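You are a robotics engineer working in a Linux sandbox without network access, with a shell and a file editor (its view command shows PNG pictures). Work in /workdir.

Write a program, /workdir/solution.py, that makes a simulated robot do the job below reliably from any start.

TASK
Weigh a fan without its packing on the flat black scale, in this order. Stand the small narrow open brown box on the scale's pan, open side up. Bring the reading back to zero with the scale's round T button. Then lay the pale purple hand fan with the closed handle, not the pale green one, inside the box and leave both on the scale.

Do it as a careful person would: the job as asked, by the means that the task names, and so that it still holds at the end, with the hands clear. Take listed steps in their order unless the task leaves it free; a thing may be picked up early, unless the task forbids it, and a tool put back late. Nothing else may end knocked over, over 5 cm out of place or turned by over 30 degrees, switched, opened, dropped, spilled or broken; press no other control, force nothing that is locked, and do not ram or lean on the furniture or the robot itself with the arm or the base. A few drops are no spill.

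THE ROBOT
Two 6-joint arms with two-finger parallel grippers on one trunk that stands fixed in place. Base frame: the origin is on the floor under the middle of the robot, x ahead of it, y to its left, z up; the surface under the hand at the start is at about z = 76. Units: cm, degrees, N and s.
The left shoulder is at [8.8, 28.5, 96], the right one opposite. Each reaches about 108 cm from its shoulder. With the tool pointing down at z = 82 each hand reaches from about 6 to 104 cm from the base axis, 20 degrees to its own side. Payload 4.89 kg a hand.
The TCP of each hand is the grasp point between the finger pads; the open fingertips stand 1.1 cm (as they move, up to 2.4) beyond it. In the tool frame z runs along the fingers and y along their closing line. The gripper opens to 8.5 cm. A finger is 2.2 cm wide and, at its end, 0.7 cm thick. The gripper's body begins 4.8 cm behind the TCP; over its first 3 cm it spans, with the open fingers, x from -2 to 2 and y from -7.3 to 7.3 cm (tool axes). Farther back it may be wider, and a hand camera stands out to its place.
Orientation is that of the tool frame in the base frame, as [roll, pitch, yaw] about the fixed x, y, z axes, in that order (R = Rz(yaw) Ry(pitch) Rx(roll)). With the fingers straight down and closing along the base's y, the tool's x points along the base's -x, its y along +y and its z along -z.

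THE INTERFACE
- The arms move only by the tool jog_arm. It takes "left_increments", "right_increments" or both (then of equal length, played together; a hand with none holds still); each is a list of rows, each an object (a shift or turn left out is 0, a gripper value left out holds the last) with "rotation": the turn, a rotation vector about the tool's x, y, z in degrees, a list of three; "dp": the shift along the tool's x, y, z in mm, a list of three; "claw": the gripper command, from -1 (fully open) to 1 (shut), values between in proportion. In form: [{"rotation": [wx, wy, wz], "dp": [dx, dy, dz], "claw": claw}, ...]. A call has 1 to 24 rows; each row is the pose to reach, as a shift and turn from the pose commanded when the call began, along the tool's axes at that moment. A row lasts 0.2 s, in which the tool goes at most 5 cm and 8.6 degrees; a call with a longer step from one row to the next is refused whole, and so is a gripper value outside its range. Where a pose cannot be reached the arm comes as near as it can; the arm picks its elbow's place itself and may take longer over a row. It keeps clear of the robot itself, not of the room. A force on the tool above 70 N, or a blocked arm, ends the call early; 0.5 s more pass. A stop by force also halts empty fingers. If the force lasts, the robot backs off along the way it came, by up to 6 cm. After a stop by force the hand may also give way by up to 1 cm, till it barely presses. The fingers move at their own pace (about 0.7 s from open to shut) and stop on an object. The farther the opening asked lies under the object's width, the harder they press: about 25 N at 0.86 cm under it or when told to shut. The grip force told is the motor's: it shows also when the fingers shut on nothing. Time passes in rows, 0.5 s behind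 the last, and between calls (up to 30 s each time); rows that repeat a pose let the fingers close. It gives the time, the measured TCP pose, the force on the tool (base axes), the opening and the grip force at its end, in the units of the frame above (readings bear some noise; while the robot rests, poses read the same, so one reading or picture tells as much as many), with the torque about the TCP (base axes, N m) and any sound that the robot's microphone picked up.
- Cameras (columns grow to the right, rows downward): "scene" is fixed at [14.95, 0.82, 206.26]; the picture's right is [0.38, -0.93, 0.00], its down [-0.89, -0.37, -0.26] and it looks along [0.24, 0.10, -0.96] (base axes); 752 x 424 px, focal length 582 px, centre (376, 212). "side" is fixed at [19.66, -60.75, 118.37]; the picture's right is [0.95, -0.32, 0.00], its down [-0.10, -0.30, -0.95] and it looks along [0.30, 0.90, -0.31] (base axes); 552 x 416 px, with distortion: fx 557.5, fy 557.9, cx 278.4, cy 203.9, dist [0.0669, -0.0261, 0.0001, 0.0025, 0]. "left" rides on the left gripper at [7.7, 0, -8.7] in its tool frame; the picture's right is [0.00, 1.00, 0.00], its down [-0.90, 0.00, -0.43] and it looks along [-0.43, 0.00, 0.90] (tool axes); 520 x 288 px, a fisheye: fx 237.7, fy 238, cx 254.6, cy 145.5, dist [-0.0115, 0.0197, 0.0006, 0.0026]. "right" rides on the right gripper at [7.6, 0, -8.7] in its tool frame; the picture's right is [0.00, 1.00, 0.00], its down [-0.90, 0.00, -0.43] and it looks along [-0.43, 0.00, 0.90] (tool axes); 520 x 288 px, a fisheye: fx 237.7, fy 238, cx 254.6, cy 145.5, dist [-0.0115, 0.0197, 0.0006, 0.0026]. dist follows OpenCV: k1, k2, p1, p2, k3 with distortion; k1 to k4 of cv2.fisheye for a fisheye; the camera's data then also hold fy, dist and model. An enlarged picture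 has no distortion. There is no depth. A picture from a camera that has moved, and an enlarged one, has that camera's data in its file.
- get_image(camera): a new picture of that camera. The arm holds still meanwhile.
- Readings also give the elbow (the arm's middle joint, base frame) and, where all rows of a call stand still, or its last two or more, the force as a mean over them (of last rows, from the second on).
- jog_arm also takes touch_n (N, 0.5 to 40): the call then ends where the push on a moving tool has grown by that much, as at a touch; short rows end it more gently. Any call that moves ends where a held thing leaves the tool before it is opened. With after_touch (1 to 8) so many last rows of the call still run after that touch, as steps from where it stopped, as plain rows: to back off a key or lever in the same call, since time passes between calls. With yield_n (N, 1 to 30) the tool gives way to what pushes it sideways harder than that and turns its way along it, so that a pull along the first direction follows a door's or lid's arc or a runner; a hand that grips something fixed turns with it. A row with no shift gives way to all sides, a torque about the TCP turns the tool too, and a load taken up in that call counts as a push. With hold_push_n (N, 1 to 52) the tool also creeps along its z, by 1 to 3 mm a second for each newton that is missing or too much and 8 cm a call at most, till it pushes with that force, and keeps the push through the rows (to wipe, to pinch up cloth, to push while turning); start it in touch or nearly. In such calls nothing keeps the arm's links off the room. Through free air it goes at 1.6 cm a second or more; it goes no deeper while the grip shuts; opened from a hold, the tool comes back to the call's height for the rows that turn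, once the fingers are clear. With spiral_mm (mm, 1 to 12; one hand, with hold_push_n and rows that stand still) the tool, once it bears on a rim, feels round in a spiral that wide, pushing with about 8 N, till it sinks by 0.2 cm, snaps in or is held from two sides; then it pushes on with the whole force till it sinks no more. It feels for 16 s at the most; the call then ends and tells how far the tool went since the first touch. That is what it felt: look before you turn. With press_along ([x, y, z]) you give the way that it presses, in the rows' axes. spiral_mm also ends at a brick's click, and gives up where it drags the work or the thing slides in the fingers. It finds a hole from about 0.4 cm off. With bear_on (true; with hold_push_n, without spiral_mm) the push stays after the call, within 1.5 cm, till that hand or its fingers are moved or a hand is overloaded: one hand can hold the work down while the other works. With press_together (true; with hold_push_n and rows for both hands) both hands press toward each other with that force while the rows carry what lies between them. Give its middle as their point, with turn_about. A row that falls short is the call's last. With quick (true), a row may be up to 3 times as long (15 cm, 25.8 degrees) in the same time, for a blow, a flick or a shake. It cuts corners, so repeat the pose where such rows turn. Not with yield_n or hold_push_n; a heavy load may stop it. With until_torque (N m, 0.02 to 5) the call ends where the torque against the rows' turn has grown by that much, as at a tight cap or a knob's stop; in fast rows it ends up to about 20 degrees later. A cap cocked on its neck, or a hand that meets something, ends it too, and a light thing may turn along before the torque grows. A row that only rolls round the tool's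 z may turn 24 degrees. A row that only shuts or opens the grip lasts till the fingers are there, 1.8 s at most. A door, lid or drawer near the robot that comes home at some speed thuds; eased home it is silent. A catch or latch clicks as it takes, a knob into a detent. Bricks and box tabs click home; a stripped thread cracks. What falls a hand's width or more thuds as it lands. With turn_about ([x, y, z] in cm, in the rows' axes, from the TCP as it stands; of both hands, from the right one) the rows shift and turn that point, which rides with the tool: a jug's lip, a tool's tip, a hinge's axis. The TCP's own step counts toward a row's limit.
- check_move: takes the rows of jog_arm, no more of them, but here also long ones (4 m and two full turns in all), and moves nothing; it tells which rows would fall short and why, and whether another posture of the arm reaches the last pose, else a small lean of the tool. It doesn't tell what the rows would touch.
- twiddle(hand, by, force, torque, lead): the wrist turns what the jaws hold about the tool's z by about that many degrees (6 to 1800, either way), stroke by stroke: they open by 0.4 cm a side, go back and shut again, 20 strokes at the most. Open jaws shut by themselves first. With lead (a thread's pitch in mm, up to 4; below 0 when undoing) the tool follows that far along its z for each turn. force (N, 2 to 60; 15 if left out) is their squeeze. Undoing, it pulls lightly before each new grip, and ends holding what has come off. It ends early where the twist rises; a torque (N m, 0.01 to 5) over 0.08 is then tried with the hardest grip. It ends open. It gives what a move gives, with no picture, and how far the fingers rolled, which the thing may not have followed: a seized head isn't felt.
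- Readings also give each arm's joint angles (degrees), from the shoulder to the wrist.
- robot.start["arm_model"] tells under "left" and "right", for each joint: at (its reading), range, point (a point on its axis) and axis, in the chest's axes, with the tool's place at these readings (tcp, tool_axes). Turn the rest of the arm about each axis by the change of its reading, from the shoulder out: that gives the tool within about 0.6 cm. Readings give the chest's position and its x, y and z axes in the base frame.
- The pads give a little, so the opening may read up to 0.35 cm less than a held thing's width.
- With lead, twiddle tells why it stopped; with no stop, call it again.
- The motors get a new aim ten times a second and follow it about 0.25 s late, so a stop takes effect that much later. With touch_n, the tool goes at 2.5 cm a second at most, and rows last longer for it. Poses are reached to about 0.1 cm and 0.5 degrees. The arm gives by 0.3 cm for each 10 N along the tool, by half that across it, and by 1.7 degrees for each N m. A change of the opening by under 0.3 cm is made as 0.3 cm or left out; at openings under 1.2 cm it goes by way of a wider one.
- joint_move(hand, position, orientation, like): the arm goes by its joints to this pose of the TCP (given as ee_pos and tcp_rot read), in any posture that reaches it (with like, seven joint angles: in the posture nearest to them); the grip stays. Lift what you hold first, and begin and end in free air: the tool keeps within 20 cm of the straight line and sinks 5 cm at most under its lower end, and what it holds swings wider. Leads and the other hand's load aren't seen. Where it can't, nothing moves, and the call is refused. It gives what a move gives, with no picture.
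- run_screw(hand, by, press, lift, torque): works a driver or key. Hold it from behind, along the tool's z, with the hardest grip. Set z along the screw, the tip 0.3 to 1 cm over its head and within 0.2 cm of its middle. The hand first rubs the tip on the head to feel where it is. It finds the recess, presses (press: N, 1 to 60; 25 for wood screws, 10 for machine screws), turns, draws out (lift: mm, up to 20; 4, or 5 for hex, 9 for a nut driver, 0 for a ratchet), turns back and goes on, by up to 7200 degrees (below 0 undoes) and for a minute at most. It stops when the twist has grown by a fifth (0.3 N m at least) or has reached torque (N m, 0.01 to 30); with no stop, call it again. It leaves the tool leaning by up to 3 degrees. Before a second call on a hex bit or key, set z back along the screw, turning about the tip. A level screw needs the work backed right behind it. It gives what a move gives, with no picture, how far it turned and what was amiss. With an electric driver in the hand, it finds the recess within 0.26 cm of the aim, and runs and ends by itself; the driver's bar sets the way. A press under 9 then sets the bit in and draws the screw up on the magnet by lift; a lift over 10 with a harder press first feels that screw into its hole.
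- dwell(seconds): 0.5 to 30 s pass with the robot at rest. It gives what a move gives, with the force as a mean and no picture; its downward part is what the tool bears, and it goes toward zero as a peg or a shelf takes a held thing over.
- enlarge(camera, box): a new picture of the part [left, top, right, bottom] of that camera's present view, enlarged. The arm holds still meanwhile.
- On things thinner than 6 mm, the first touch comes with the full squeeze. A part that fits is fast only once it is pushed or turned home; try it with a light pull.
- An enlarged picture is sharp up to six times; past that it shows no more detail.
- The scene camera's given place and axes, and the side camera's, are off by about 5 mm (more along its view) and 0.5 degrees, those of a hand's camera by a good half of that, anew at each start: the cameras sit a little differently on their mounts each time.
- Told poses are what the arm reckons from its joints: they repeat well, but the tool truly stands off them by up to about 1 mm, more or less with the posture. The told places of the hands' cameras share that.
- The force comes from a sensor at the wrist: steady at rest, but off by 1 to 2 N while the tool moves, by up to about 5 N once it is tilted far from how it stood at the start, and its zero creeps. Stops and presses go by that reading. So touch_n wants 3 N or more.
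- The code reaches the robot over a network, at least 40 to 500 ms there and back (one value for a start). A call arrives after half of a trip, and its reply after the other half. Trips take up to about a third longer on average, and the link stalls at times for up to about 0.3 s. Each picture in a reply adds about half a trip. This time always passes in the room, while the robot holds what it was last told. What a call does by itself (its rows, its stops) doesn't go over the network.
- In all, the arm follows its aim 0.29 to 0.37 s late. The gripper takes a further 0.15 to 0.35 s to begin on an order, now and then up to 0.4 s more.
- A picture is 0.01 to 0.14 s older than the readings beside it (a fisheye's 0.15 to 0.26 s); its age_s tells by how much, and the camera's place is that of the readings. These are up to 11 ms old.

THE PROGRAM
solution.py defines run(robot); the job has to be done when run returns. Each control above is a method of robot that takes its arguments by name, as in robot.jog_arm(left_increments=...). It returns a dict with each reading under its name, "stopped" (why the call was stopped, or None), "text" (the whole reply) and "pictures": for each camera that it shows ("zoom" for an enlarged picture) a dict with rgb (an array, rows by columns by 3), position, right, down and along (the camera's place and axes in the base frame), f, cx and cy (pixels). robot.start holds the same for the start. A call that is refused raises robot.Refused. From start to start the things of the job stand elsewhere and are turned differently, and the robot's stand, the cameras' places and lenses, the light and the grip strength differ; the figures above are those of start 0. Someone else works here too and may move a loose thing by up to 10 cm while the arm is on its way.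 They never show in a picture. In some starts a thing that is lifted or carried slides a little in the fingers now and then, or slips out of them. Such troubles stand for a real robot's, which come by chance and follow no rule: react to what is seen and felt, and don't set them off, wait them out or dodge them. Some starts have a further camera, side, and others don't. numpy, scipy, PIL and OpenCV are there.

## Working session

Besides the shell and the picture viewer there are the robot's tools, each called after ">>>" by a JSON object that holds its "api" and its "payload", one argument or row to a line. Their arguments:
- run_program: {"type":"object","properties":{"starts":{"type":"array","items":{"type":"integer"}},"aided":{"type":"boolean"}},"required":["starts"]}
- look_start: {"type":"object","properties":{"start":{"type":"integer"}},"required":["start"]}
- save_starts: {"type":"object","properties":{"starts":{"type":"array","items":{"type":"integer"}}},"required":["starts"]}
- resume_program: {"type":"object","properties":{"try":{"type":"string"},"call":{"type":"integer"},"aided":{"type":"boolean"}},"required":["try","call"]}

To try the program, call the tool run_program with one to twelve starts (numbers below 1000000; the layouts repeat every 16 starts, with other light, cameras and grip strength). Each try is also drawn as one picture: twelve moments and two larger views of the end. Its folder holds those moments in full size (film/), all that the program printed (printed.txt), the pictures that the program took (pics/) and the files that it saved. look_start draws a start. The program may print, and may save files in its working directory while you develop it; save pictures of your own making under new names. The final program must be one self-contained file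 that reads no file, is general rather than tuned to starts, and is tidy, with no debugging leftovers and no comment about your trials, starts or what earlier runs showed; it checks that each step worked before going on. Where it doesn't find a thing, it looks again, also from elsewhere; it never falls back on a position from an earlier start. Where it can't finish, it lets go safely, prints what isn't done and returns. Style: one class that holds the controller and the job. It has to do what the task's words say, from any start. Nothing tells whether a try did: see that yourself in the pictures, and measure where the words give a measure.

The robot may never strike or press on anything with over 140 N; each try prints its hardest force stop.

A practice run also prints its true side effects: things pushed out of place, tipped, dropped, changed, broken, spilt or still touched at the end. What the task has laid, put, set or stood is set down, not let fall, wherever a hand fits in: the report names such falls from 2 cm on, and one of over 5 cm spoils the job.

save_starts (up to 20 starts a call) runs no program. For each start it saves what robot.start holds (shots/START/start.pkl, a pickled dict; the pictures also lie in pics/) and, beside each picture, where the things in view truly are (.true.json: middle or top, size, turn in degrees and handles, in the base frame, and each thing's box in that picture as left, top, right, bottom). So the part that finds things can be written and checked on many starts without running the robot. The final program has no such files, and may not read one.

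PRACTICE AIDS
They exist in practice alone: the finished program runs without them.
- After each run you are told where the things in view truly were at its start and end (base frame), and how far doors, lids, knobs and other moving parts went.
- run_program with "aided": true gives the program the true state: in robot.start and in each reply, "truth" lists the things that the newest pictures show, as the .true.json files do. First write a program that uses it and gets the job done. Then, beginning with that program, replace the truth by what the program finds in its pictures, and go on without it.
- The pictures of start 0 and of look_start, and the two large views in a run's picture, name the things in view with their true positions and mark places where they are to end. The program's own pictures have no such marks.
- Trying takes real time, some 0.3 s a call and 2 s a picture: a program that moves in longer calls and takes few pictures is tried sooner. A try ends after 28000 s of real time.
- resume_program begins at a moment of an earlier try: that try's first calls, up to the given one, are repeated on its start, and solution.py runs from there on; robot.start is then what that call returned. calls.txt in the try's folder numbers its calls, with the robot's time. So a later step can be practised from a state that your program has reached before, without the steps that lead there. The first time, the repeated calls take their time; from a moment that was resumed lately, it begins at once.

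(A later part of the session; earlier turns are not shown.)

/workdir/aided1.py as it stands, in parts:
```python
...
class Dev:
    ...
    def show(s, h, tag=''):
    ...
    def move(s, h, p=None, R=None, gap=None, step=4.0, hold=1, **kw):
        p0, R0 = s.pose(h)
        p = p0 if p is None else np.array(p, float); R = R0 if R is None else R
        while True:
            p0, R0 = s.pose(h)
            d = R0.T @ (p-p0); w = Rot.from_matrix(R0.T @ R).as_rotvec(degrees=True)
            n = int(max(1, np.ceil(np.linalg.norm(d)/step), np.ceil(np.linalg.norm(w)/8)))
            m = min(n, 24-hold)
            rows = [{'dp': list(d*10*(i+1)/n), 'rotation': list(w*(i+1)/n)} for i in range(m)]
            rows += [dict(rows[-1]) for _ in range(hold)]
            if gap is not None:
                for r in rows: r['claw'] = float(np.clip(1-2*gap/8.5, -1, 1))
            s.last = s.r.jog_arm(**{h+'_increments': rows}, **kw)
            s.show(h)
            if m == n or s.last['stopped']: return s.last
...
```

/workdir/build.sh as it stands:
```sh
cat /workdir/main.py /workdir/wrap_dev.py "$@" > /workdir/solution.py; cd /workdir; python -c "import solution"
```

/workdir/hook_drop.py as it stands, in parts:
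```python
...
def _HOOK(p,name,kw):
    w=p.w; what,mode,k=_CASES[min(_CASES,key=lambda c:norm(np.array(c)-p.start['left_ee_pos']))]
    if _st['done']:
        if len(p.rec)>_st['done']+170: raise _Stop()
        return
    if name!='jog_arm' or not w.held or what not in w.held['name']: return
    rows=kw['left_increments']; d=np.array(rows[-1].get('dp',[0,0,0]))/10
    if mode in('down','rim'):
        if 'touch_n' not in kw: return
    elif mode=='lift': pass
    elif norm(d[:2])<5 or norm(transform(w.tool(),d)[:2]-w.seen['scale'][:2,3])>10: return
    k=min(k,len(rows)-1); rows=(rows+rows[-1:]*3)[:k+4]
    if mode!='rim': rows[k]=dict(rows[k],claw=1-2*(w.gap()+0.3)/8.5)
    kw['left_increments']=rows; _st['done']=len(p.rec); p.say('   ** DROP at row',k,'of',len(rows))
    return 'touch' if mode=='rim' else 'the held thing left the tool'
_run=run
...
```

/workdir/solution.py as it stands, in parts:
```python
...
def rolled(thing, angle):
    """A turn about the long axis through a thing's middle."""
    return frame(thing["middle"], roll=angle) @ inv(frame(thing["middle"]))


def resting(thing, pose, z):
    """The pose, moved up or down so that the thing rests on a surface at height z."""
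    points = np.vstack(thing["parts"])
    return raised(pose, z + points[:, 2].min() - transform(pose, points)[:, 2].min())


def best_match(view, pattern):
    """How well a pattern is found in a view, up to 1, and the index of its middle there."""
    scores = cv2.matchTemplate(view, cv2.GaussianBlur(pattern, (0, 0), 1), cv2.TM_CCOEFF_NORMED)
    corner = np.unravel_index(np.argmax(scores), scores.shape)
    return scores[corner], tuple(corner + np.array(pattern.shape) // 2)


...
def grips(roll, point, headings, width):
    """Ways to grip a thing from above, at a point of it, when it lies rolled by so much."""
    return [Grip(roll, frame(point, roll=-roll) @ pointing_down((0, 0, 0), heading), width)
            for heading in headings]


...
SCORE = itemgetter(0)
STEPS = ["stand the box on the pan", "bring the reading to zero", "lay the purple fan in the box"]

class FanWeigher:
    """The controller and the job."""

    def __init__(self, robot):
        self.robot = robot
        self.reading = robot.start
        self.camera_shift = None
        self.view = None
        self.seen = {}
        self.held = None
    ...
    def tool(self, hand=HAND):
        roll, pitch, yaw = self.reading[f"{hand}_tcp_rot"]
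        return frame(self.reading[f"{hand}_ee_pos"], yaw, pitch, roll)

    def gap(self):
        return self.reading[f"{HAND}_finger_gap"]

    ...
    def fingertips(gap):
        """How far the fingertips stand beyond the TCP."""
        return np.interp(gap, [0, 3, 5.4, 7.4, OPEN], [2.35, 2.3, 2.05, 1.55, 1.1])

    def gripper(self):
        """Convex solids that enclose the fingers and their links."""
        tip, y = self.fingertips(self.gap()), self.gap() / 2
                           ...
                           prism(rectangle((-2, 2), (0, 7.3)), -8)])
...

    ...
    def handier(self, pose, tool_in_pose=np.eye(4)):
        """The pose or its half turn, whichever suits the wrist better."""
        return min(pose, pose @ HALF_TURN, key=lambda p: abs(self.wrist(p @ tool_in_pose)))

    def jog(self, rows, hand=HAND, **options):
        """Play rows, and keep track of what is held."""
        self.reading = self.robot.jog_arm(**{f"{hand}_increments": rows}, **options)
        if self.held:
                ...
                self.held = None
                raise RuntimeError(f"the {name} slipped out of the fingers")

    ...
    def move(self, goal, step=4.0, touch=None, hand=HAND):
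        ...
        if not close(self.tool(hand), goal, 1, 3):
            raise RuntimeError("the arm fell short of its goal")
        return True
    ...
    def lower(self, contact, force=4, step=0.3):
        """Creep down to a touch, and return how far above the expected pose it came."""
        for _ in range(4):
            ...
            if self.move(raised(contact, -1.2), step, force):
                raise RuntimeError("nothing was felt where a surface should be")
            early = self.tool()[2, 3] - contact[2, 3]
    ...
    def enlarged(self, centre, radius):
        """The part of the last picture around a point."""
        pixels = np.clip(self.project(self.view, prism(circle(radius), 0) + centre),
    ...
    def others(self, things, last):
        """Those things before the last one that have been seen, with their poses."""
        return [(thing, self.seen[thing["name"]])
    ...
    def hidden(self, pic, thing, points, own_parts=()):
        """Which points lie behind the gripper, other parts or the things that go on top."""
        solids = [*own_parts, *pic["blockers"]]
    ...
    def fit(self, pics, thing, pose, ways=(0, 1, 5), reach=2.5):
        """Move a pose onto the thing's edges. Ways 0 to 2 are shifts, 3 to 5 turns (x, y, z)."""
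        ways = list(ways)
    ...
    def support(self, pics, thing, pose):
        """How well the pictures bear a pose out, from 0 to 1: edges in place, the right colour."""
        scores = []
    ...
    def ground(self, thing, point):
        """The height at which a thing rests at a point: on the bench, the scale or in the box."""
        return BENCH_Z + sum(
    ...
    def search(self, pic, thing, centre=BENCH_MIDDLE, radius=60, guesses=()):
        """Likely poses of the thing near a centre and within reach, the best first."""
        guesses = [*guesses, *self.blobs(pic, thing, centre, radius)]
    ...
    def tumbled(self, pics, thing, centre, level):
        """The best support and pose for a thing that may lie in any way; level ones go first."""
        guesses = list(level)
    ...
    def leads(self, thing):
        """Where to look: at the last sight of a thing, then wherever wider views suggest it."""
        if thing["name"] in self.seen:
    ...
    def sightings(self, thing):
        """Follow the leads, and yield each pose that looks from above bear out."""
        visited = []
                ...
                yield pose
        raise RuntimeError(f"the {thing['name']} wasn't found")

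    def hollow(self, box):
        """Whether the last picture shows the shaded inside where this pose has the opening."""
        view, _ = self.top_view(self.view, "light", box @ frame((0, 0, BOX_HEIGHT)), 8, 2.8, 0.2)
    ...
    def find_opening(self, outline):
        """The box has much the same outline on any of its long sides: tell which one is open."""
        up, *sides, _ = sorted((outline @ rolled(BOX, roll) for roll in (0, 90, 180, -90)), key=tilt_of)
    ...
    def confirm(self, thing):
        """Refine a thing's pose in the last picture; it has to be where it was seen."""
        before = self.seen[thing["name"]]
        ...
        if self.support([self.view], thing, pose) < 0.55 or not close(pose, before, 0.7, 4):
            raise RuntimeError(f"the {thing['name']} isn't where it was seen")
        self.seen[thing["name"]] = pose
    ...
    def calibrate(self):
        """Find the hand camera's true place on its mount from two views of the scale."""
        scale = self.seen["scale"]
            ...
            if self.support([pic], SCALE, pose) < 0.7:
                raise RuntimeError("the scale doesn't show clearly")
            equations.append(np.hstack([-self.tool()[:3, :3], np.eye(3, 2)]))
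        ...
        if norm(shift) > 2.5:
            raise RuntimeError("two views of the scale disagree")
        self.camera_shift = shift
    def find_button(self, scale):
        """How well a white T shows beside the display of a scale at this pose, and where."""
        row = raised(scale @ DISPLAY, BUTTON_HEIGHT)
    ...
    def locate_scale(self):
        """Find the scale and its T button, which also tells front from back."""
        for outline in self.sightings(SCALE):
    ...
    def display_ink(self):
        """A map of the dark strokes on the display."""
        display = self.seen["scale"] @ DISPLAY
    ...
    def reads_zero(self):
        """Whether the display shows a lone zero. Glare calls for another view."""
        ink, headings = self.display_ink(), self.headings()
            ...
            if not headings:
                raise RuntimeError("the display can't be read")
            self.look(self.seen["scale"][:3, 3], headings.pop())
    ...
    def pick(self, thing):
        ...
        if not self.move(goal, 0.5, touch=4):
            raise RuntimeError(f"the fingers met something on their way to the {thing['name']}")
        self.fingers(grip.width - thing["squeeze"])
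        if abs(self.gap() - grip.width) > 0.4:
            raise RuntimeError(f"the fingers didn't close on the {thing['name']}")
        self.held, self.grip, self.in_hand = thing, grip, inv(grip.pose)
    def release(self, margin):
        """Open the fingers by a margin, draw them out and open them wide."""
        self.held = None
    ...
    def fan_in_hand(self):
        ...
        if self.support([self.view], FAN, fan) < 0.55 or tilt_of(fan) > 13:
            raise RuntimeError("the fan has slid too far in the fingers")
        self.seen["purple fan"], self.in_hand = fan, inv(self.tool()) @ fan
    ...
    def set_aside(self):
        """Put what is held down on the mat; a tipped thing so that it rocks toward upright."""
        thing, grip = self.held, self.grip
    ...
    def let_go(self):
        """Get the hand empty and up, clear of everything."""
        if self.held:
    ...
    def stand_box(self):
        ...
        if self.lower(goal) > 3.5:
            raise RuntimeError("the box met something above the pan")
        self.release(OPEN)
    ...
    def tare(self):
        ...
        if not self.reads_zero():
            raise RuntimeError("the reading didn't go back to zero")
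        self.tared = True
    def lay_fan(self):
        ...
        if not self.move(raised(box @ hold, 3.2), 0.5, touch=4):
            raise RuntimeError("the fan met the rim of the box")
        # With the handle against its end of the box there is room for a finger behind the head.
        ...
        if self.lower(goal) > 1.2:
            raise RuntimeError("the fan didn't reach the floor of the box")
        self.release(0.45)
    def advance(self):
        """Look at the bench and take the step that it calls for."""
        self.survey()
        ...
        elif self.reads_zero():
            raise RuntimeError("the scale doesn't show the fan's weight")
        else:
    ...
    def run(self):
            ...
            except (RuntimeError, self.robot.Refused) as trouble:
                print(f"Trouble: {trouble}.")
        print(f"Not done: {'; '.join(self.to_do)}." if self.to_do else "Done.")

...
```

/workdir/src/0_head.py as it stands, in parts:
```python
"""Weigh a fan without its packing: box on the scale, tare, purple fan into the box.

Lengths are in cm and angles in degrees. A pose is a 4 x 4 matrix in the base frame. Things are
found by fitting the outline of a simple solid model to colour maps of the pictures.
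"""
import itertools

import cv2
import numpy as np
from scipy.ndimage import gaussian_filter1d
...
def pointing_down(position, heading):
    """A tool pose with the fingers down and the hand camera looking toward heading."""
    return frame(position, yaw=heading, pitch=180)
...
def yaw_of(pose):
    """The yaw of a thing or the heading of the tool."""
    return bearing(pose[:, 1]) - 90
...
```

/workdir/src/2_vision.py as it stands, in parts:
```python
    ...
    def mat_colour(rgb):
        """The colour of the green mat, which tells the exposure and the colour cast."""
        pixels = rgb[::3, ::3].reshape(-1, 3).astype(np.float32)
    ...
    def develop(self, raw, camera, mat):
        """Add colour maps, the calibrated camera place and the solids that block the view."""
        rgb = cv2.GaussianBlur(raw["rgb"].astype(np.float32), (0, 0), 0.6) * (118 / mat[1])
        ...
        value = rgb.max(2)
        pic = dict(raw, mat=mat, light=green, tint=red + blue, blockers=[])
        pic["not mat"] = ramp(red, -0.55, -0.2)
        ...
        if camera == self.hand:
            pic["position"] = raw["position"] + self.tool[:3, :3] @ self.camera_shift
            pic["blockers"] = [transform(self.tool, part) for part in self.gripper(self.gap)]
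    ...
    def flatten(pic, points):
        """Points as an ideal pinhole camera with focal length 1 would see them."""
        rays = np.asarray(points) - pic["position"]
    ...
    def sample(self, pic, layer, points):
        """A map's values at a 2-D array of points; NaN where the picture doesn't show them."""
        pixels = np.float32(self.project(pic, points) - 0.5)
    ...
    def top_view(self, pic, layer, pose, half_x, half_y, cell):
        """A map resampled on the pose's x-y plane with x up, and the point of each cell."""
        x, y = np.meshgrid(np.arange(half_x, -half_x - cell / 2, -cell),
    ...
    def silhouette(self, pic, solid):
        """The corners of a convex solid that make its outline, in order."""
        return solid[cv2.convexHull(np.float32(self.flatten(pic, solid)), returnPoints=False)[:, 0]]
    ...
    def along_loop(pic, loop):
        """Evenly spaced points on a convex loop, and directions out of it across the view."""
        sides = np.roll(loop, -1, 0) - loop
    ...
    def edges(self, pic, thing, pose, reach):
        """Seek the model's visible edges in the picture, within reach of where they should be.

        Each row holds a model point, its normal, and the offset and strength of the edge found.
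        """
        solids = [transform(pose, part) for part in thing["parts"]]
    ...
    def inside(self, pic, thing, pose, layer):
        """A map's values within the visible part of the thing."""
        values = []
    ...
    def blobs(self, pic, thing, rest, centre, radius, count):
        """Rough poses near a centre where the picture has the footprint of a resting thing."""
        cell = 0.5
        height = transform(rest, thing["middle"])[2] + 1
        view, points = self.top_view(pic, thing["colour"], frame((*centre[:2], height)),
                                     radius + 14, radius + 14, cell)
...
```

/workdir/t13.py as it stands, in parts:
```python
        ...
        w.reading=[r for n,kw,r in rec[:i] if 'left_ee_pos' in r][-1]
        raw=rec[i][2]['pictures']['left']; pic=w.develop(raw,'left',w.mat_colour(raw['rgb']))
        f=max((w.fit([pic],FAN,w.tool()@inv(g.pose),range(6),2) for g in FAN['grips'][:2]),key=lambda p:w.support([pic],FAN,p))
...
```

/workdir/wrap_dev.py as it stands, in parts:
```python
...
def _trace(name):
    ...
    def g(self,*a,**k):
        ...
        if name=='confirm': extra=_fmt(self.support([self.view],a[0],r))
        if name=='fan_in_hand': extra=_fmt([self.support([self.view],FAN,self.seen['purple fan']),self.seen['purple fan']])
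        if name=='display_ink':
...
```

```bash
cd /workdir && cp main.py old/main_v6.py && cat > main.py <<'E'
"""Weigh a fan without its packing: box on the scale, tare, purple fan into the box.

The job runs in rounds. Each round looks at the scale, the box and the fan, which checks the step
before, and takes the step that their state calls for. A check that fails within a step raises
RuntimeError; the hand then lets go safely and the next round starts from what the cameras show.

Things are found by fitting the outline of a simple solid model to colour maps of the pictures.
Lengths are in cm and angles in degrees. A pose is a 4 x 4 matrix in the base frame.
"""
from itertools import islice, takewhile
from operator import itemgetter

import cv2
import numpy as np
from numpy.linalg import inv, norm
from scipy.ndimage import gaussian_filter1d
from scipy.spatial.transform import Rotation


def frame(position=(0, 0, 0), yaw=0.0, pitch=0.0, roll=0.0):
    """A pose from a position and turns about the fixed axes."""
    pose = np.eye(4)
    pose[:3, :3] = Rotation.from_euler("xyz", [roll, pitch, yaw], degrees=True).as_matrix()
    pose[:3, 3] = position
    return pose


def turned(rotation_vector):
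    """A pose from a rotation vector."""
    pose = np.eye(4)
    pose[:3, :3] = Rotation.from_rotvec(rotation_vector, degrees=True).as_matrix()
    return pose


def turn_of(pose):
    """The rotation vector of a pose."""
    return Rotation.from_matrix(pose[:3, :3]).as_rotvec(degrees=True)


def pointing_down(position, heading):
    """A tool pose with the fingers down and the hand camera looking toward heading."""
    return frame(position, yaw=heading, pitch=180)


def raised(pose, height):
    return frame((0, 0, height)) @ pose


def at_height(pose, z):
    return raised(pose, z - pose[2, 3])


def transform(pose, points):
    return np.asarray(points, float) @ pose[:3, :3].T + pose[:3, 3]


def yaw_of(pose):
    """The yaw of a thing or the heading of the tool."""
    return np.degrees(np.arctan2(-pose[0, 1], pose[1, 1]))


def tilt_of(pose):
    """The angle between a pose's z axis and straight up."""
    return np.degrees(np.arccos(np.clip(pose[2, 2], -1, 1)))


def wrap(angle):
    return (angle + 180) % 360 - 180


def close(a, b, distance, angle):
    return norm(a[:3, 3] - b[:3, 3]) < distance and norm(turn_of(inv(a) @ b)) < angle


def ramp(value, low, high):
    """A soft threshold: 0 at low, 1 at high."""
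    return np.clip((value - low) / (high - low), 0, 1)


def rectangle(x, y):
    return np.array([[x[0], y[0]], [x[1], y[0]], [x[1], y[1]], [x[0], y[1]]], float)


def circle(radius):
    angles = np.radians(np.arange(0, 360, 15))
    return radius * np.stack([np.cos(angles), np.sin(angles)], 1)


def prism(shape, *heights):
    """The points of a flat shape at each of the heights."""
    return np.array([[x, y, z] for z in heights for x, y in np.reshape(shape, (-1, 2))])


def rolled(thing, angle):
    """A turn about the long axis through a thing's middle."""
    return frame(thing["middle"], roll=angle) @ inv(frame(thing["middle"]))


def resting(thing, pose, z):
    """The pose, moved up or down so that the thing rests on a surface at height z."""
    points = np.vstack(thing["parts"])
    return raised(pose, z + points[:, 2].min() - transform(pose, points)[:, 2].min())


def grips(roll, point, headings, width):
    """Ways to grip a thing from above, at a point of it, when it lies rolled by so much."""
    return [{"pose": frame(point, roll=-roll) @ pointing_down((0, 0, 0), heading),
             "roll": roll, "width": width} for heading in headings]


def best_match(view, pattern):
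    """How well a pattern is found in a view, up to 1, and the index of its middle there."""
    scores = cv2.matchTemplate(view, cv2.GaussianBlur(pattern, (0, 0), 1), cv2.TM_CCOEFF_NORMED)
    corner = np.unravel_index(np.argmax(scores), scores.shape)
    return scores[corner], tuple(corner + np.array(pattern.shape) // 2)


# The robot and its bench.
HAND, IDLE_HAND = "left", "right"
PARKED = (42, -48, 112)  # where the idle hand is out of the way
ARM_CENTRE, ARM_REACH = np.array([6, 42]), 90  # the circle on the bench that the hand covers
EASY_HEADING = -40  # the tool's heading with the wrist near the middle of its range
OPEN = 8.5
BENCH_Z = 76.0
BENCH_MIDDLE = (55, 5)
MAT_COLOUR = np.float32([51, 118, 94])
CLEAR_Z, LOOK_Z = BENCH_Z + 20, BENCH_Z + 30
LOOK_HEADINGS = (-90, 0, 75)
LOOKOUTS = [(38, 20), (58, 10), (38, -15), (58, 40)]  # together they overlook the bench

# The things. Each has its origin on its underside and its x along its length: toward the back
# of the scale, and from the fan's head to its handle.
#   parts: convex solids              marks: the borders of dark patches on the top
#   colour: the map that shows it     fill: the share of its outline that has this colour
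#   floor: how high a load rests      rolls: ways it may lie after a fall
#   grips: tool poses in its frame    squeeze: how far under its width the fingers are sent
SCALE_HEIGHT = 1.8
SCALE = {
    "name": "scale", "colour": "grey", "fill": 0.8, "middle": (0, 0, 1), "floor": SCALE_HEIGHT,
    "parts": [prism(rectangle((-9, 9), (-6.5, 6.5))[:, None] + circle(2), 0.3, SCALE_HEIGHT)],
    "marks": [], "rolls": (),
}
BOX_HEIGHT = 7.0
BOX = {
    "name": "box", "colour": "brown", "fill": 0.9, "middle": (0, 0, 3.5), "floor": 0.4,
    "parts": [prism(rectangle((-8.8, 8.8), (-3.7, 3.7)), 0, BOX_HEIGHT)],
    "marks": [], "rolls": (30, 60, 90), "squeeze": 0.75,
    "grips": [*grips(0, (0, 0, 5), [0, 180], 7.35), *grips(180, (0, 0, 2), [0, 180], 7.35),
              *grips(90, (0, 2.9, 3.5), [0, 180], 7), *grips(-90, (0, -2.9, 3.5), [0, 180], 7)],
}
FAN = {
    "name": "purple fan", "colour": "pale", "fill": 0.6, "middle": (5.05, 0, 2.5),
    "parts": [np.vstack([prism(circle(2.6), 0), prism(circle(2.68), 6.1)]),
              prism(rectangle((2, 12.8), (-1.45, 1.45)), 0, 3.3)],
    "marks": [prism(circle(2.2), 6.2), prism(rectangle((4.3, 7.3), (-0.8, 0.8)), 3.4)],
    "rolls": (45, 90, 180, -90, -45), "squeeze": 1.1,
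    "grips": [*grips(0, (0, 0, 5.8), [90, -90], 5.4), *grips(180, (5, 0, 0.8), [0, 180], 2.9),
              *grips(90, (0, 0.4, 4.9), [90], 5.4), *grips(-90, (0, -0.4, 4.9), [-90], 5.4)],
}
STACK = [SCALE, BOX, FAN]
TOPPLE = 55  # a thing set down with this much lean rocks over onto its next side

# The face of the scale.
PAN = frame((1.8, 0, SCALE_HEIGHT))
DISPLAY = frame((-8.6, 0, SCALE_HEIGHT))
BUTTON_HEIGHT = 0.3
LETTER_T = np.zeros((31, 31), np.float32)
LETTER_T[4:8, 6:25] = LETTER_T[4:27, 13:18] = 1
LONE_ZERO = cv2.ellipse(np.zeros((71, 125), np.float32), (80, 35), (15, 25), 0, 0, 360, 1, 10)

HALF_TURN = frame(yaw=180)
SCORE = itemgetter(0)
STEPS = ["stand the box on the pan", "bring the reading to zero", "lay the purple fan in the box"]
ROUNDS = 16


class FanWeigher:
    """The controller and the job."""

    def __init__(self, robot):
        self.robot = robot
        self.reading = robot.start  # the reply to the last move
        self.view = None  # the last picture
        self.overview = None  # the scene camera's first picture
        self.camera_shift = None  # how far the hand camera is off its given place, in tool axes
        self.seen = {}  # the pose of each thing, by name
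        self.button = None  # the top of the T button in the scale's frame
        self.held = self.grip = self.in_hand = None  # a thing, its grip, its pose in the tool
        self.stood = self.tared = False
        self.to_do = STEPS

    # ---------------------------------------------------------------- moving

    def tool(self, hand=HAND):
        roll, pitch, yaw = self.reading[f"{hand}_tcp_rot"]
        return frame(self.reading[f"{hand}_ee_pos"], yaw, pitch, roll)

    def gap(self):
        return self.reading[f"{HAND}_finger_gap"]

    @staticmethod
    def fingertips(gap):
        """How far the fingertips stand beyond the TCP."""
        return np.interp(gap, [0, 3, 5.4, 7.4, OPEN], [2.35, 2.3, 2.05, 1.55, 1.1])

    def gripper(self):
        """Convex solids that enclose the fingers and their links."""
        tip, y = self.fingertips(self.gap()), self.gap() / 2
        finger = prism(rectangle((-1.1, 1.1), (y, y + 1.4)), tip, tip - 3.8)
        links = np.vstack([prism(rectangle((-2, 2), (y, y + 3.1)), tip - 3.8),
                           prism(rectangle((-2, 2), (0, 7.3)), -8)])
        return [transform(self.tool(), part * (1, side, 1))
                for part in (finger, links) for side in (1, -1)]

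    @staticmethod
    def wrist(tool):
        """About how far a tool pose turns the wrist from the middle of its range."""
        return wrap(yaw_of(tool) - EASY_HEADING)

    def handier(self, pose, tool_in_pose):
        """The pose or its half turn, whichever suits the wrist better."""
        return min(pose, pose @ HALF_TURN, key=lambda p: abs(self.wrist(p @ tool_in_pose)))

    def jog(self, rows, hand=HAND, **options):
        """Play rows, and keep track of what is held."""
        self.reading = self.robot.jog_arm(**{f"{hand}_increments": rows}, **options)
        if self.held:
            name = self.held["name"]
            self.seen[name] = self.tool() @ self.in_hand
            told = "left the tool" in (self.reading["stopped"] or "")
            if told or self.gap() < self.grip["width"] - 0.45:
                self.held = None
                raise RuntimeError(f"the {name} slipped out of the fingers")

    def fingers(self, gap):
        self.jog([{"claw": 1 - 2 * min(gap, OPEN) / OPEN}] * 3)

    def move(self, goal, step=4.0, touch=None, hand=HAND):
        """Go straight to a pose, by a step a row. False if a touch of so many newtons ends it."""
        start = self.tool(hand)
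        shift = goal[:3, 3] - start[:3, 3]
        swing = self.wrist(goal) - self.wrist(start)
        lean = turn_of(inv(frame(yaw=swing) @ start) @ goal)
        count = int(max(norm(shift) / step, (abs(swing) + norm(lean)) / 7.5)) + 1
        attitude = turned(turn_of(start))
        path = [frame(start[:3, 3] + shift * k, swing * k) @ attitude @ turned(lean * k)
                for k in np.arange(1, count + 1) / count] + [goal] * 2
        for first in range(0, len(path), 24):
            changes = [inv(self.tool(hand)) @ pose for pose in path[first:first + 24]]
            rows = [{"dp": (change[:3, 3] * 10).tolist(), "rotation": turn_of(change).tolist()}
                    for change in changes]
            self.jog(rows, hand, **({"touch_n": touch} if touch else {}))
            if self.reading["stopped"]:
                if touch:
                    return False
                raise RuntimeError(self.reading["stopped"])
        if not close(self.tool(hand), goal, 1, 3):
            raise RuntimeError("the arm fell short of its goal")
        return True

    def travel(self, goal, z=LOOK_Z):
        """Go to a height, across, and from there to a pose."""
        for pose in (at_height(self.tool(), z), at_height(goal, z), goal):
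            if not close(self.tool(), pose, 0.5, 2):
                self.move(pose)

    def hover(self, point, heading, z=LOOK_Z):
        """Go high above a point, or as near to that as the arm easily comes."""
        offset = np.asarray(point[:2]) - ARM_CENTRE
        place = ARM_CENTRE + offset * min(1, (ARM_REACH - 9) / norm(offset))
        across = np.clip(self.tool()[2, 3], CLEAR_Z, LOOK_Z)
        self.travel(pointing_down((*place, z), heading), across)

    def lower(self, contact, force=4, step=0.3):
        """Creep down to a touch, and return how far above the expected pose it came."""
        for _ in range(4):
            before = self.tool()
            if self.move(raised(contact, -1.2), step, force):
                raise RuntimeError("nothing was felt where a surface should be")
            early = self.tool()[2, 3] - contact[2, 3]
            if early < 0.5 or close(before, self.tool(), 0.4, 5):
                break
        return early

    # ---------------------------------------------------------------- pictures

    def picture(self, camera=HAND):
        raw = self.robot.get_image(camera=camera)["pictures"][camera]
        self.view = self.develop(raw, camera, self.mat_colour(raw["rgb"]))
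        return self.view

    def look(self, point, heading, z=LOOK_Z):
        """A picture from above a point."""
        self.hover(point, heading, z)
        return self.picture()

    def enlarged(self, centre, radius):
        """The part of the last picture around a point."""
        pixels = np.clip(self.project(self.view, prism(circle(radius), 0) + centre),
                         0, self.view["rgb"].shape[1::-1])
        box = [int(v) for v in (*pixels.min(0), *pixels.max(0))]
        raw = self.robot.enlarge(camera=self.view["camera"], box=box)["pictures"]["zoom"]
        return self.develop(raw, self.view["camera"], self.view["mat"])

    @staticmethod
    def mat_colour(rgb):
        """The colour of the green mat, which tells the exposure and the colour cast."""
        pixels = rgb[::3, ::3].reshape(-1, 3).astype(np.float32)
        red, green, blue = pixels.T
        mat = pixels[(green > 1.35 * red) & (green > 0.95 * blue) & (green > 45)]
        return np.median(mat, 0) if len(mat) > 100 else MAT_COLOUR

    def develop(self, raw, camera, mat):
        """Add colour maps, the calibrated camera place and the solids that block the view."""
        gain = MAT_COLOUR / mat
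        rgb = cv2.GaussianBlur(raw["rgb"].astype(np.float32), (0, 0), 0.6) * gain[1]
        red, green, blue = cv2.split(np.log(rgb + 6))
        cast = np.log(gain[1] / gain[2])
        red, blue = red - green + cast, blue - green - cast
        value = rgb.max(2)
        pic = dict(raw, camera=camera, mat=mat, light=green, purple=red + blue, blockers=[])
        pic["not mat"] = ramp(red, -0.55, -0.2)
        pic["brown"] = ramp(red - blue, 0.1, 0.35) * ramp(value, 20, 45)
        pic["grey"] = pic["not mat"] * (1 - ramp(pic["brown"], 0.5, 1))
        pic["pale"] = pic["not mat"] * ramp(red - blue, 0.3, 0.1) * ramp(value, 45, 80)
        if camera == HAND:
            pic["blockers"] = self.gripper()
            if self.camera_shift is not None:
                pic["position"] = raw["position"] + self.tool()[:3, :3] @ self.camera_shift
        return pic

    @staticmethod
    def flatten(pic, points):
        """Points as an ideal pinhole camera with focal length 1 would see them."""
        rays = np.asarray(points) - pic["position"]
        depth = np.maximum(rays @ pic["along"], 0.5)
        return np.stack([rays @ pic["right"] / depth, rays @ pic["down"] / depth], -1)

    def project(self, pic, points):
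        """The pixels at which points show."""
        flat = self.flatten(pic, points)
        if pic.get("model") == "fisheye":
            radius = norm(flat, axis=-1, keepdims=True) + 1e-9
            angle = np.arctan(radius)
            flat = flat / radius * angle * np.polyval([*pic["dist"][::-1], 1], angle ** 2)
        return flat * [pic["f"], pic.get("fy", pic["f"])] + [pic["cx"], pic["cy"]]

    def sample(self, pic, layer, points):
        """A map's values at a 2-D array of points; NaN where the picture doesn't show them."""
        pixels = np.float32(self.project(pic, points) - 0.5)
        values = cv2.remap(pic[layer], pixels, None, cv2.INTER_LINEAR, borderValue=np.nan)
        values[norm(self.flatten(pic, points), axis=-1) > 2] = np.nan
        return values

    def top_view(self, pic, layer, pose, half_x, half_y, cell):
        """A map resampled on the pose's x-y plane with x up, and the point of each cell."""
        x, y = np.meshgrid(np.arange(half_x, -half_x - cell / 2, -cell),
                           np.arange(half_y, -half_y - cell / 2, -cell), indexing="ij")
        points = transform(pose, np.stack([x, y, 0 * x], -1))
        return self.sample(pic, layer, points), points

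    # ---------------------------------------------------------------- fitting models

    def silhouette(self, pic, solid):
        """The corners of a convex solid that make its outline, in order."""
        hull = cv2.convexHull(np.float32(self.flatten(pic, solid)), returnPoints=False)
        return solid[hull[:, 0]]

    def others(self, things, last):
        """Those things before the last one that have been seen, with their poses."""
        before = takewhile(lambda thing: thing is not last, things)
        return [(thing, self.seen[thing["name"]]) for thing in before if thing["name"] in self.seen]

    def hidden(self, pic, thing, points, own_parts=()):
        """Which points lie behind the gripper, other parts or the things that go on top."""
        solids = [*own_parts, *pic["blockers"]]
        for other, pose in self.others(reversed(STACK), thing):
            solids += [transform(pose, part) for part in other["parts"]]
        result = np.zeros(len(points), bool)
        for solid in solids:
            rays = self.silhouette(pic, solid) - pic["position"]
            inward = np.cross(rays, np.roll(rays, -1, 0))
            result |= ((points - pic["position"]) @ inward.T > 0).all(1)
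        return result

    @staticmethod
    def along_loop(pic, loop):
        """Evenly spaced points on a convex loop, and directions out of it across the view."""
        sides = np.roll(loop, -1, 0) - loop
        lengths = norm(sides, axis=1)
        ends = np.cumsum(lengths)
        stations = np.arange(0.2, ends[-1], 0.4)
        side = np.searchsorted(ends, stations)
        points = loop[side] + sides[side] * (1 - (ends[side] - stations) / lengths[side])[:, None]
        normals = np.cross(sides[side], points - pic["position"])
        normals /= norm(normals, axis=1, keepdims=True) + 1e-9
        return points, normals * np.sign(np.sum(normals * (points - loop.mean(0)), 1))[:, None]

    def edges(self, pic, thing, pose, reach):
        """Seek the model's visible edges in the picture, within reach of where they should be.

        Each row holds a model point, its normal, and the offset and strength of the edge found.
        """
        solids = [transform(pose, part) for part in thing["parts"]]
        loops = [(self.silhouette(pic, solid), thing["colour"], -1, solids[:i] + solids[i + 1:])
                 for i, solid in enumerate(solids)]
        to_camera = pic["position"] - transform(pose, thing["middle"])
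        if to_camera @ pose[:3, 2] > 0.4 * norm(to_camera):
            loops += [(transform(pose, mark), "light", 1, []) for mark in thing["marks"]]
        blur = max(1.2 * norm(to_camera) / pic["f"], reach / 8)
        offsets = np.linspace(-1, 1, 65) * (reach + 2 * blur)
        sigma = blur / (offsets[1] - offsets[0])
        rows = []
        for loop, layer, sign, others in loops:
            points, normals = self.along_loop(pic, loop)
            lines = self.sample(pic, layer, points[:, None] + offsets[:, None] * normals[:, None])
            steps = gaussian_filter1d(lines, sigma, order=1, mode="nearest")
            steps = np.tanh(np.nan_to_num(steps) * sign * sigma * 4)
            best = np.argmax(steps * (1 - 0.5 * (offsets / offsets[-1]) ** 2), 1)
            strength = np.maximum(steps[np.arange(len(best)), best], 0)
            visible = ~self.hidden(pic, thing, points + 0.2 * normals, others)
            rows.append(np.column_stack([points, normals, offsets[best], strength])[visible])
        return np.vstack(rows)

    def fit(self, pics, thing, pose, ways=(0, 1, 5), reach=2.5):
        """Move a pose onto the thing's edges. Ways 0 to 2 are shifts, 3 to 5 turns (x, y, z)."""
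        ways = list(ways)
        damping = np.diag(np.array([0.02, 0.02, 0.02, 0.5, 0.5, 0.5])[ways])
        for within in np.maximum(reach * 0.75 ** np.arange(12), 0.3):
            rows = np.vstack([self.edges(pic, thing, pose, within) for pic in pics])
            middle = transform(pose, thing["middle"])
            normals, offsets, strength = rows[:, 3:6], rows[:, 6], rows[:, 7]
            slopes = np.hstack([normals, np.cross(rows[:, :3] - middle, normals)])[:, ways]
            change = np.zeros(6)
            for spread in (0.6, 0.35, 0.2):
                misses = (offsets - slopes @ change[ways]) / max(spread * within, 0.1)
                weighted = slopes.T * strength ** 2 / (1 + misses ** 2)
                change[ways] = np.linalg.solve(weighted @ slopes + damping, weighted @ offsets)
            turn = turned(np.degrees(change[3:]))
            pose = frame(middle + change[:3]) @ turn @ frame(-middle) @ pose
        return pose

    def inside(self, pic, thing, pose, layer):
        """A map's values within the visible part of the thing."""
        values = []
        for part in thing["parts"]:
            loop, _ = self.along_loop(pic, self.silhouette(pic, transform(pose, part)))
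            points = np.vstack([loop + (loop.mean(0) - loop) * k for k in (0.2, 0.45, 0.7)])
            visible = ~self.hidden(pic, thing, points)
            values.append(self.sample(pic, layer, points[None])[0, visible])
        return np.nan_to_num(np.concatenate(values))

    def support(self, pics, thing, pose):
        """How well the pictures bear a pose out, from 0 to 1: edges in place, the right colour."""
        scores = []
        for pic in pics:
            slack = 0.12 + 0.8 * norm(pose[:3, 3] - pic["position"]) / pic["f"]
            offsets, strength = self.edges(pic, thing, pose, 2 * slack)[:, 6:].T
            score = np.sum((abs(offsets) < slack) & (strength > 0.3)) / max(len(offsets), 90)
            fill = self.inside(pic, thing, pose, thing["colour"])
            score *= ramp(fill.sum() / max(len(fill), 1), thing["fill"] - 0.4, thing["fill"])
            if thing is FAN and score > 0:
                body = self.inside(pic, thing, pose, "purple")[fill >= 0.9 * fill.max()]
                score *= ramp(np.median(body), -0.1, -0.02)  # rules out the green fan
            scores.append(score)
        return np.mean(scores)

    def blobs(self, pic, thing, centre, radius, roll=0, z=BENCH_Z):
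        """Rough poses near a centre where the picture has the footprint of a resting thing.

        The best places come first, each with the thing either way round.
        """
        cell = 0.5
        rest = resting(thing, rolled(thing, roll), z)
        middle = transform(rest, thing["middle"])
        view, points = self.top_view(pic, thing["colour"], frame((*centre[:2], middle[2] + 1)),
                                     radius + 14, radius + 14, cell)
        view = np.nan_to_num(view, nan=0.3)
        view[self.hidden(pic, thing, points.reshape(-1, 3)).reshape(view.shape)] = 0.6
        poses = [frame(yaw=yaw) @ frame(middle * (-1, -1, 0)) @ rest for yaw in range(0, 360, 10)]
        matches = []
        for pose in poses:
            foot = np.zeros((73, 73), np.float32)
            for part in thing["parts"]:
                corners = np.int32(np.round(36 - transform(pose, part)[:, 1::-1] / cell))
                cv2.fillConvexPoly(foot, cv2.convexHull(corners), 1)
            around = cv2.dilate(foot, cv2.getStructuringElement(cv2.MORPH_ELLIPSE, (11, 11))) - foot
            matches.append(cv2.filter2D(view, -1, foot / foot.sum() - around / around.sum()))
        best, which = np.max(matches, 0), np.argmax(matches, 0)
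        best[norm(points[..., :2] - centre[:2], axis=-1) > radius] = 0
        for _ in range(4):
            peak = np.unravel_index(np.argmax(best), best.shape)
            for index in (which[peak], which[peak] - len(poses) // 2):
                yield frame(points[peak] * (1, 1, 0)) @ poses[index]
            best[norm(points - points[peak], axis=-1) < 8] = 0

    # ---------------------------------------------------------------- finding things

    def ground(self, thing, point):
        """The height at which a thing rests at a point: on the bench, the scale or in the box."""
        return BENCH_Z + sum(
            other["floor"] for other, pose in self.others(STACK, thing)
            if all(abs(transform(inv(pose), point)[:2]) < other["parts"][0].max(0)[:2]))

    def settle(self, pic, thing, pose, reach):
        """Fit a resting thing; gives support and pose. An uncalibrated camera may be off in z."""
        pose = resting(thing, pose, self.ground(thing, transform(pose, thing["middle"])))
        pose = self.fit([pic], thing, pose, reach=reach)
        if pic["camera"] != HAND or self.camera_shift is None:
            nearer = self.fit([pic], thing, pose, (0, 1, 2, 5), 0.6)
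            pose = nearer if close(nearer, pose, 3, 10) else pose
        return self.support([pic], thing, pose), pose

    def search(self, pic, thing, centre=BENCH_MIDDLE, radius=60, guesses=()):
        """Likely poses of the thing near a centre and within reach, the best first."""
        guesses = [*guesses, *self.blobs(pic, thing, centre, radius)]
        found = sorted((self.settle(pic, thing, pose, 2.5) for pose in guesses), key=SCORE)
        return [pose for score, pose in reversed(found)
                if score > 0.3 and norm(pose[:2, 3] - ARM_CENTRE) < ARM_REACH]

    def tumbled(self, pics, thing, centre, level):
        """The best support and pose for a thing that may lie in any way; level ones go first."""
        guesses = list(level)
        for roll in (0, *thing["rolls"]):
            for z in (BENCH_Z, BENCH_Z + BOX_HEIGHT):
                guesses += islice(self.blobs(pics[-1], thing, centre, 12, roll, z), 2)
        free = [self.fit(pics, thing, self.fit(pics, thing, pose, (0, 1, 2, 5)), range(6))
                for pose in guesses]
        return max(((self.support(pics, thing, pose) - penalty, pose)
                    for poses, penalty in ((level, 0), (free, 0.08)) for pose in poses), key=SCORE)

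    def leads(self, thing):
        """Where to look: at the last sight of a thing, then wherever wider views suggest it."""
        if thing["name"] in self.seen:
            yield self.seen[thing["name"]]
        else:
            yield from self.search(self.overview, thing)[:1]
        for lookout in LOOKOUTS:
            yield from self.search(self.look(lookout, 0, LOOK_Z + 10), thing)
            yield from self.search(self.picture("scene"), thing)

    def sightings(self, thing):
        """Follow the leads, and yield each pose that looks from above bear out."""
        visited = []
        for lead in self.leads(thing):
            middle = transform(lead, thing["middle"])
            if any(norm(middle[:2] - place) < 4 for place in visited):
                continue
            visited.append(middle[:2])
            pics, level = [], []
            for heading in self.headings():
                found = self.search(self.look(middle, heading), thing, middle, 14, [lead])
                if found:
                    middle = transform(found[0], thing["middle"])
                if norm(middle[:2] - self.tool()[:2, 3]) > 3:
                    self.look(middle, heading)
                pics.append(self.enlarged(middle, 15))
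                if found:
                    score, pose = self.settle(pics[-1], thing, found[0], 1)
                    level.append(pose)
                    if score > 0.85:
                        yield pose
            score, pose = self.tumbled(pics, thing, middle, level)
            if score > 0.6:
                yield pose
        raise RuntimeError(f"the {thing['name']} wasn't found")

    def headings(self):
        """The directions to look from, the nearest to the present one first."""
        return sorted(LOOK_HEADINGS, key=lambda heading: abs(wrap(heading - yaw_of(self.tool()))))

    def confirm(self, thing):
        """Refine a thing's pose in the last picture; it has to be where it was seen."""
        before = self.seen[thing["name"]]
        pose = self.fit([self.view], thing, before, reach=1.2)
        if self.support([self.view], thing, pose) < 0.55 or not close(pose, before, 0.7, 4):
            raise RuntimeError(f"the {thing['name']} isn't where it was seen")
        self.seen[thing["name"]] = pose
        return pose

    def hollow(self, box):
        """Whether the last picture shows the shaded inside where this pose has the opening."""
        view, _ = self.top_view(self.view, "light", box @ frame((0, 0, BOX_HEIGHT)), 8, 2.8, 0.2)
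        return np.ptp(np.nanpercentile(view, [2, 90])) > 0.35

    def find_opening(self, outline):
        """The box has much the same outline on any of its long sides: tell which one is open."""
        poses = [outline @ rolled(BOX, roll) for roll in (0, 90, 180, -90)]
        up, *sides, _ = sorted(poses, key=tilt_of)
        if self.hollow(up):
            return up
        near, far = sorted(sides, key=lambda pose: pose[:3, 2] @ frame(yaw=EASY_HEADING)[:3, 0])
        x, y = near[:2, 2]
        self.look(transform(near, (0, 0, BOX_HEIGHT + 10)), np.degrees(np.arctan2(-y, -x)))
        return near if self.hollow(near) else far

    # ---------------------------------------------------------------- the scale

    def find_button(self, scale):
        """How well a white T shows beside the display of a scale at this pose, and where."""
        row = raised(scale @ DISPLAY, BUTTON_HEIGHT)
        view, points = self.top_view(self.enlarged(row[:3, 3], 9), "light", row, 2, 8, 0.04)
        score, index = best_match(np.exp(np.nan_to_num(view)), LETTER_T)
        return score, points[index]

    def locate_scale(self):
        """Find the scale and its T button, which also tells front from back."""
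        for outline in self.sightings(SCALE):
            for scale in sorted((outline, outline @ HALF_TURN), key=lambda pose: -pose[0, 0]):
                score, button = self.find_button(scale)
                if score > 0.8:
                    self.seen["scale"], self.button = scale, transform(inv(scale), button)
                    return

    def calibrate(self):
        """Find the hand camera's true place on its mount from two views of the scale."""
        scale = self.seen["scale"]
        equations, places = [], []
        for heading in (EASY_HEADING + 55, EASY_HEADING - 55):
            self.look(scale[:3, 3], heading)
            pic = self.enlarged(scale[:3, 3], 16)
            pose = self.fit([pic], SCALE, scale, (0, 1, 2, 5))
            if self.support([pic], SCALE, pose) < 0.7:
                raise RuntimeError("the scale doesn't show clearly")
            equations.append(np.hstack([-self.tool()[:3, :3], np.eye(3, 2)]))
            places.append(pose[:3, 3] - (0, 0, BENCH_Z))
        shift = np.linalg.lstsq(np.vstack(equations), np.hstack(places), rcond=None)[0][:3]
        if norm(shift) > 2.5:
            raise RuntimeError("two views of the scale disagree")
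        self.camera_shift = shift

    def display_ink(self):
        """A map of the dark strokes on the display."""
        display = self.seen["scale"] @ DISPLAY
        pic = self.enlarged(display[:3, 3], 5)
        view, _ = self.top_view(pic, "light", display, 1.8, 3.6, 0.025)
        return cv2.morphologyEx(np.exp(np.nan_to_num(view)), cv2.MORPH_BLACKHAT, np.ones((21, 21)))

    def reads_zero(self):
        """Whether the display shows a lone zero. Glare calls for another view."""
        ink, headings = self.display_ink(), self.headings()
        while np.percentile(ink, 98) < 35:
            if not headings:
                raise RuntimeError("the display can't be read")
            self.look(self.seen["scale"][:3, 3], headings.pop())
            ink = self.display_ink()
        return best_match(ink, LONE_ZERO)[0] > 0.85

    # ---------------------------------------------------------------- handling

    def pick(self, thing):
        """Grip a located thing from as nearly above as can be, after a last look from close by."""
        pose = self.seen[thing["name"]]
        grip = max(thing["grips"], key=lambda option: tilt_of(pose @ option["pose"])
                   - abs(self.wrist(pose @ option["pose"])) / 100)
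        self.travel(pose @ grip["pose"] @ frame((0, 0, -7)))
        self.picture()
        goal = self.confirm(thing) @ grip["pose"]
        self.move(goal @ frame((0, 0, -4)))
        if not self.move(goal, 0.5, touch=4):
            raise RuntimeError(f"the fingers met something on their way to the {thing['name']}")
        self.fingers(grip["width"] - thing["squeeze"])
        if abs(self.gap() - grip["width"]) > 0.4:
            raise RuntimeError(f"the fingers didn't close on the {thing['name']}")
        self.held, self.grip, self.in_hand = thing, grip, inv(grip["pose"])

    def release(self, margin=0.45):
        """Open the fingers by a margin, draw them out and open them wide."""
        self.held = None
        self.fingers(self.gap() + margin)
        self.move(self.tool() @ frame((0, 0, -5)), 0.6)
        self.fingers(OPEN)

    def fan_in_hand(self):
        """Measure how the fan hangs in the fingers; gives the tool's pose in the fan's frame."""
        fan = self.fit([self.picture()], FAN, self.seen["purple fan"], range(6), 2)
        hold = inv(fan) @ self.tool()
        if self.support([self.view], FAN, fan) < 0.55 or 180 - tilt_of(hold) > 13:
            raise RuntimeError("the fan has slid too far in the fingers")
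        self.seen["purple fan"], self.in_hand = fan, inv(hold)
        return hold

    def free_spot(self):
        """An empty place on the mat, if possible between the scale and the working arm."""
        wish = transform(self.seen["scale"], (-24, 18, 0))
        view, points = self.top_view(self.picture("scene"), "not mat", frame(wish), 45, 45, 1)
        room = cv2.distanceTransform(np.uint8(view < 0.5), cv2.DIST_L2, 5)
        merit = np.minimum(room, 13) - 0.1 * norm(points - wish, axis=-1)
        return points[np.unravel_index(np.argmax(merit), merit.shape)]

    def set_aside(self):
        """Put what is held down on the mat; a tipped thing so that it rocks toward upright."""
        thing, roll = self.held, self.grip["roll"]
        carry_z = max(self.tool()[2, 3], CLEAR_Z)
        self.move(at_height(self.tool(), carry_z))
        spot = self.free_spot()
        lean = frame(roll=roll - TOPPLE * np.sign(roll)) @ inv(frame(thing["middle"]))
        goals = [resting(thing, frame(spot, yaw) @ lean, BENCH_Z) @ self.grip["pose"]
                 for yaw in (0, 180)]
        # A leaning tool should point to the left, which keeps the wrist high above the bench.
        goal = max(goals, key=lambda tool: tool[1, 2] - abs(self.wrist(tool)) / 360)
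        self.travel(raised(goal, 6), carry_z)
        self.lower(goal)
        self.release(OPEN)

    def let_go(self):
        """Get the hand empty and up, clear of everything."""
        if self.held:
            self.set_aside()
        elif self.gap() < OPEN - 0.2:
            self.release()
        self.hover(self.tool()[:3, 3], yaw_of(self.tool()))

    # ---------------------------------------------------------------- the job

    def prepare(self):
        """Park the idle hand, find the scale and calibrate the hand camera on it."""
        self.move(at_height(self.tool(IDLE_HAND), PARKED[2]), hand=IDLE_HAND)
        self.move(pointing_down(PARKED, 0), hand=IDLE_HAND)
        self.overview = self.picture("scene")
        self.locate_scale()
        self.calibrate()

    def survey(self):
        """See where the three things are now. Ends with the scale in view."""
        self.seen["purple fan"] = next(self.sightings(FAN))
        self.seen["box"] = self.find_opening(next(self.sightings(BOX)))
        scale = next(self.sightings(SCALE))
        same_way = scale[:3, 0] @ self.seen["scale"][:3, 0] > 0
        self.seen["scale"] = scale if same_way else scale @ HALF_TURN

    def box_on_pan(self):
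        """Whether the box stands open side up, crosswise in the middle of the pan."""
        box = inv(self.seen["scale"] @ PAN) @ self.seen["box"]
        return norm(box[:3, 3]) < 2.2 and tilt_of(box) < 6 and abs(box[0, 0]) < 0.3

    def fan_in_box(self):
        fan = transform(inv(self.seen["box"]) @ self.seen["purple fan"], np.vstack(FAN["parts"]))
        return np.all(abs(fan) < BOX["parts"][0].max(0) + 0.5)

    def fan_on_mat(self):
        fan = self.seen["purple fan"]
        return tilt_of(fan) < 5 and fan[2, 3] < BENCH_Z + 1

    def stand_box(self):
        """Stand the box crosswise on the pan, where it leaves the display and the button free."""
        self.stood = self.tared = False
        self.pick(BOX)
        scale, hold = self.seen["scale"], self.grip["pose"]
        goal = self.handier(scale @ PAN @ frame(yaw=90), hold) @ hold
        above = raised(goal, 6.5)
        # Coming in from the front keeps the box away from what stands beside the scale.
        self.travel(frame(-20 * scale[:3, 0]) @ above, above[2, 3])
        self.move(above)
        if self.lower(goal) > 3.5:
            raise RuntimeError("the box met something above the pan")
        self.release(OPEN)
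        self.stood = True

    def tare(self):
        """Press the T button with the shut fingers, and see that the reading is zero."""
        finger = pointing_down((0, 0, self.fingertips(0)), 0)
        press = self.handier(self.seen["scale"] @ frame(self.button), finger) @ finger
        self.travel(raised(press, 8), CLEAR_Z)
        self.picture()
        self.confirm(SCALE)
        self.fingers(0)
        self.move(raised(press, 1.5))
        self.lower(press, force=6, step=0.15)
        self.move(raised(press, 10))
        self.fingers(OPEN)
        self.picture()
        if not self.reads_zero():
            raise RuntimeError("the reading didn't go back to zero")
        self.tared = True

    def lay_fan(self):
        """Hold the fan by its head, level it over the box and lower it to the box's floor."""
        self.pick(FAN)
        box = self.seen["box"]
        carry_z = box[2, 3] + BOX_HEIGHT + 3.5 + self.grip["pose"][2, 3]
        self.move(at_height(self.tool(), carry_z))
        head = frame((-FAN["middle"][0], 0, BOX["floor"]))
        hold = head @ self.fan_in_hand()
        self.move(at_height(self.handier(box, hold) @ hold, carry_z))
        hold = head @ self.fan_in_hand()
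        box = self.handier(self.confirm(BOX), hold)
        self.move(at_height(box @ hold, carry_z))
        if not self.move(raised(box @ hold, 3.2), 0.5, touch=4):
            raise RuntimeError("the fan met the rim of the box")
        # With the handle against its end of the box there is room for a finger behind the head.
        goal = box @ frame((1, 0, 0)) @ hold
        self.move(raised(goal, 3.2), 0.3)
        if self.lower(goal) > 1.5:
            raise RuntimeError("the fan didn't reach the floor of the box")
        self.release()

    def advance(self):
        """Look at the bench and take the step that it calls for."""
        if self.camera_shift is None:
            self.prepare()
        self.survey()
        if not (self.fan_on_mat() or self.fan_in_box()):
            self.pick(FAN)
            self.set_aside()
        elif tilt_of(self.seen["box"]) > 40:
            self.to_do = STEPS
            self.pick(BOX)
            self.set_aside()
        elif not (self.stood and self.box_on_pan()):
            self.to_do = STEPS
            self.stand_box()
        elif not self.fan_in_box():
            self.to_do = STEPS[1:]
            if not (self.tared and self.reads_zero()):
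                self.tare()
            self.to_do = STEPS[2:]
            self.lay_fan()
        elif self.reads_zero():
            raise RuntimeError("the scale doesn't show the fan's weight")
        else:
            self.to_do = []

    def run(self):
        """Do the job, and end with the hand empty and clear whether it is done or not."""
        for rounds_left in range(ROUNDS, -1, -1):
            try:
                self.let_go()
                if not self.to_do or not rounds_left:
                    break
                self.advance()
            except (RuntimeError, self.robot.Refused) as trouble:
                print(f"Trouble: {trouble}.")
        print(f"Not done: {'; '.join(self.to_do)}." if self.to_do else "Done.")


def run(robot):
    FanWeigher(robot).run()
E
awk 'length>100{print FILENAME": "FNR}' main.py; python -m pyflakes main.py 2>&1 | head; sh build.sh; python replay.py 018_start40; tail -3 /tmp/rp/log.txt | cut -c1-150
```

```text
python3.13: No module named pyflakes
Trouble: the arm fell short of its goal.
Trouble: the arm fell short of its goal.
Trouble: the arm fell short of its goal.
t 81.9 51 calls
018_start40 replayed 51 of 89
   >> settle [pic scale <64.00 -9.94 76.00 y-179.6 t0> 1] -> [1.00 <63.98 -9.98 76.00 y-179.7 t0>]  0.0s
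49 jog_arm t 79.8 [55.42, -15.63, 106.03] [179.8, -0.1, -179.6] F [0.6, 0.3, -0.2] gap 8.5  
50 jog_arm t 81.9 [55.43, -15.49, 88.4] [-179.9, 0.1, -179.6] F [0.1, 0.0, 0.3] gap 8.5  
```

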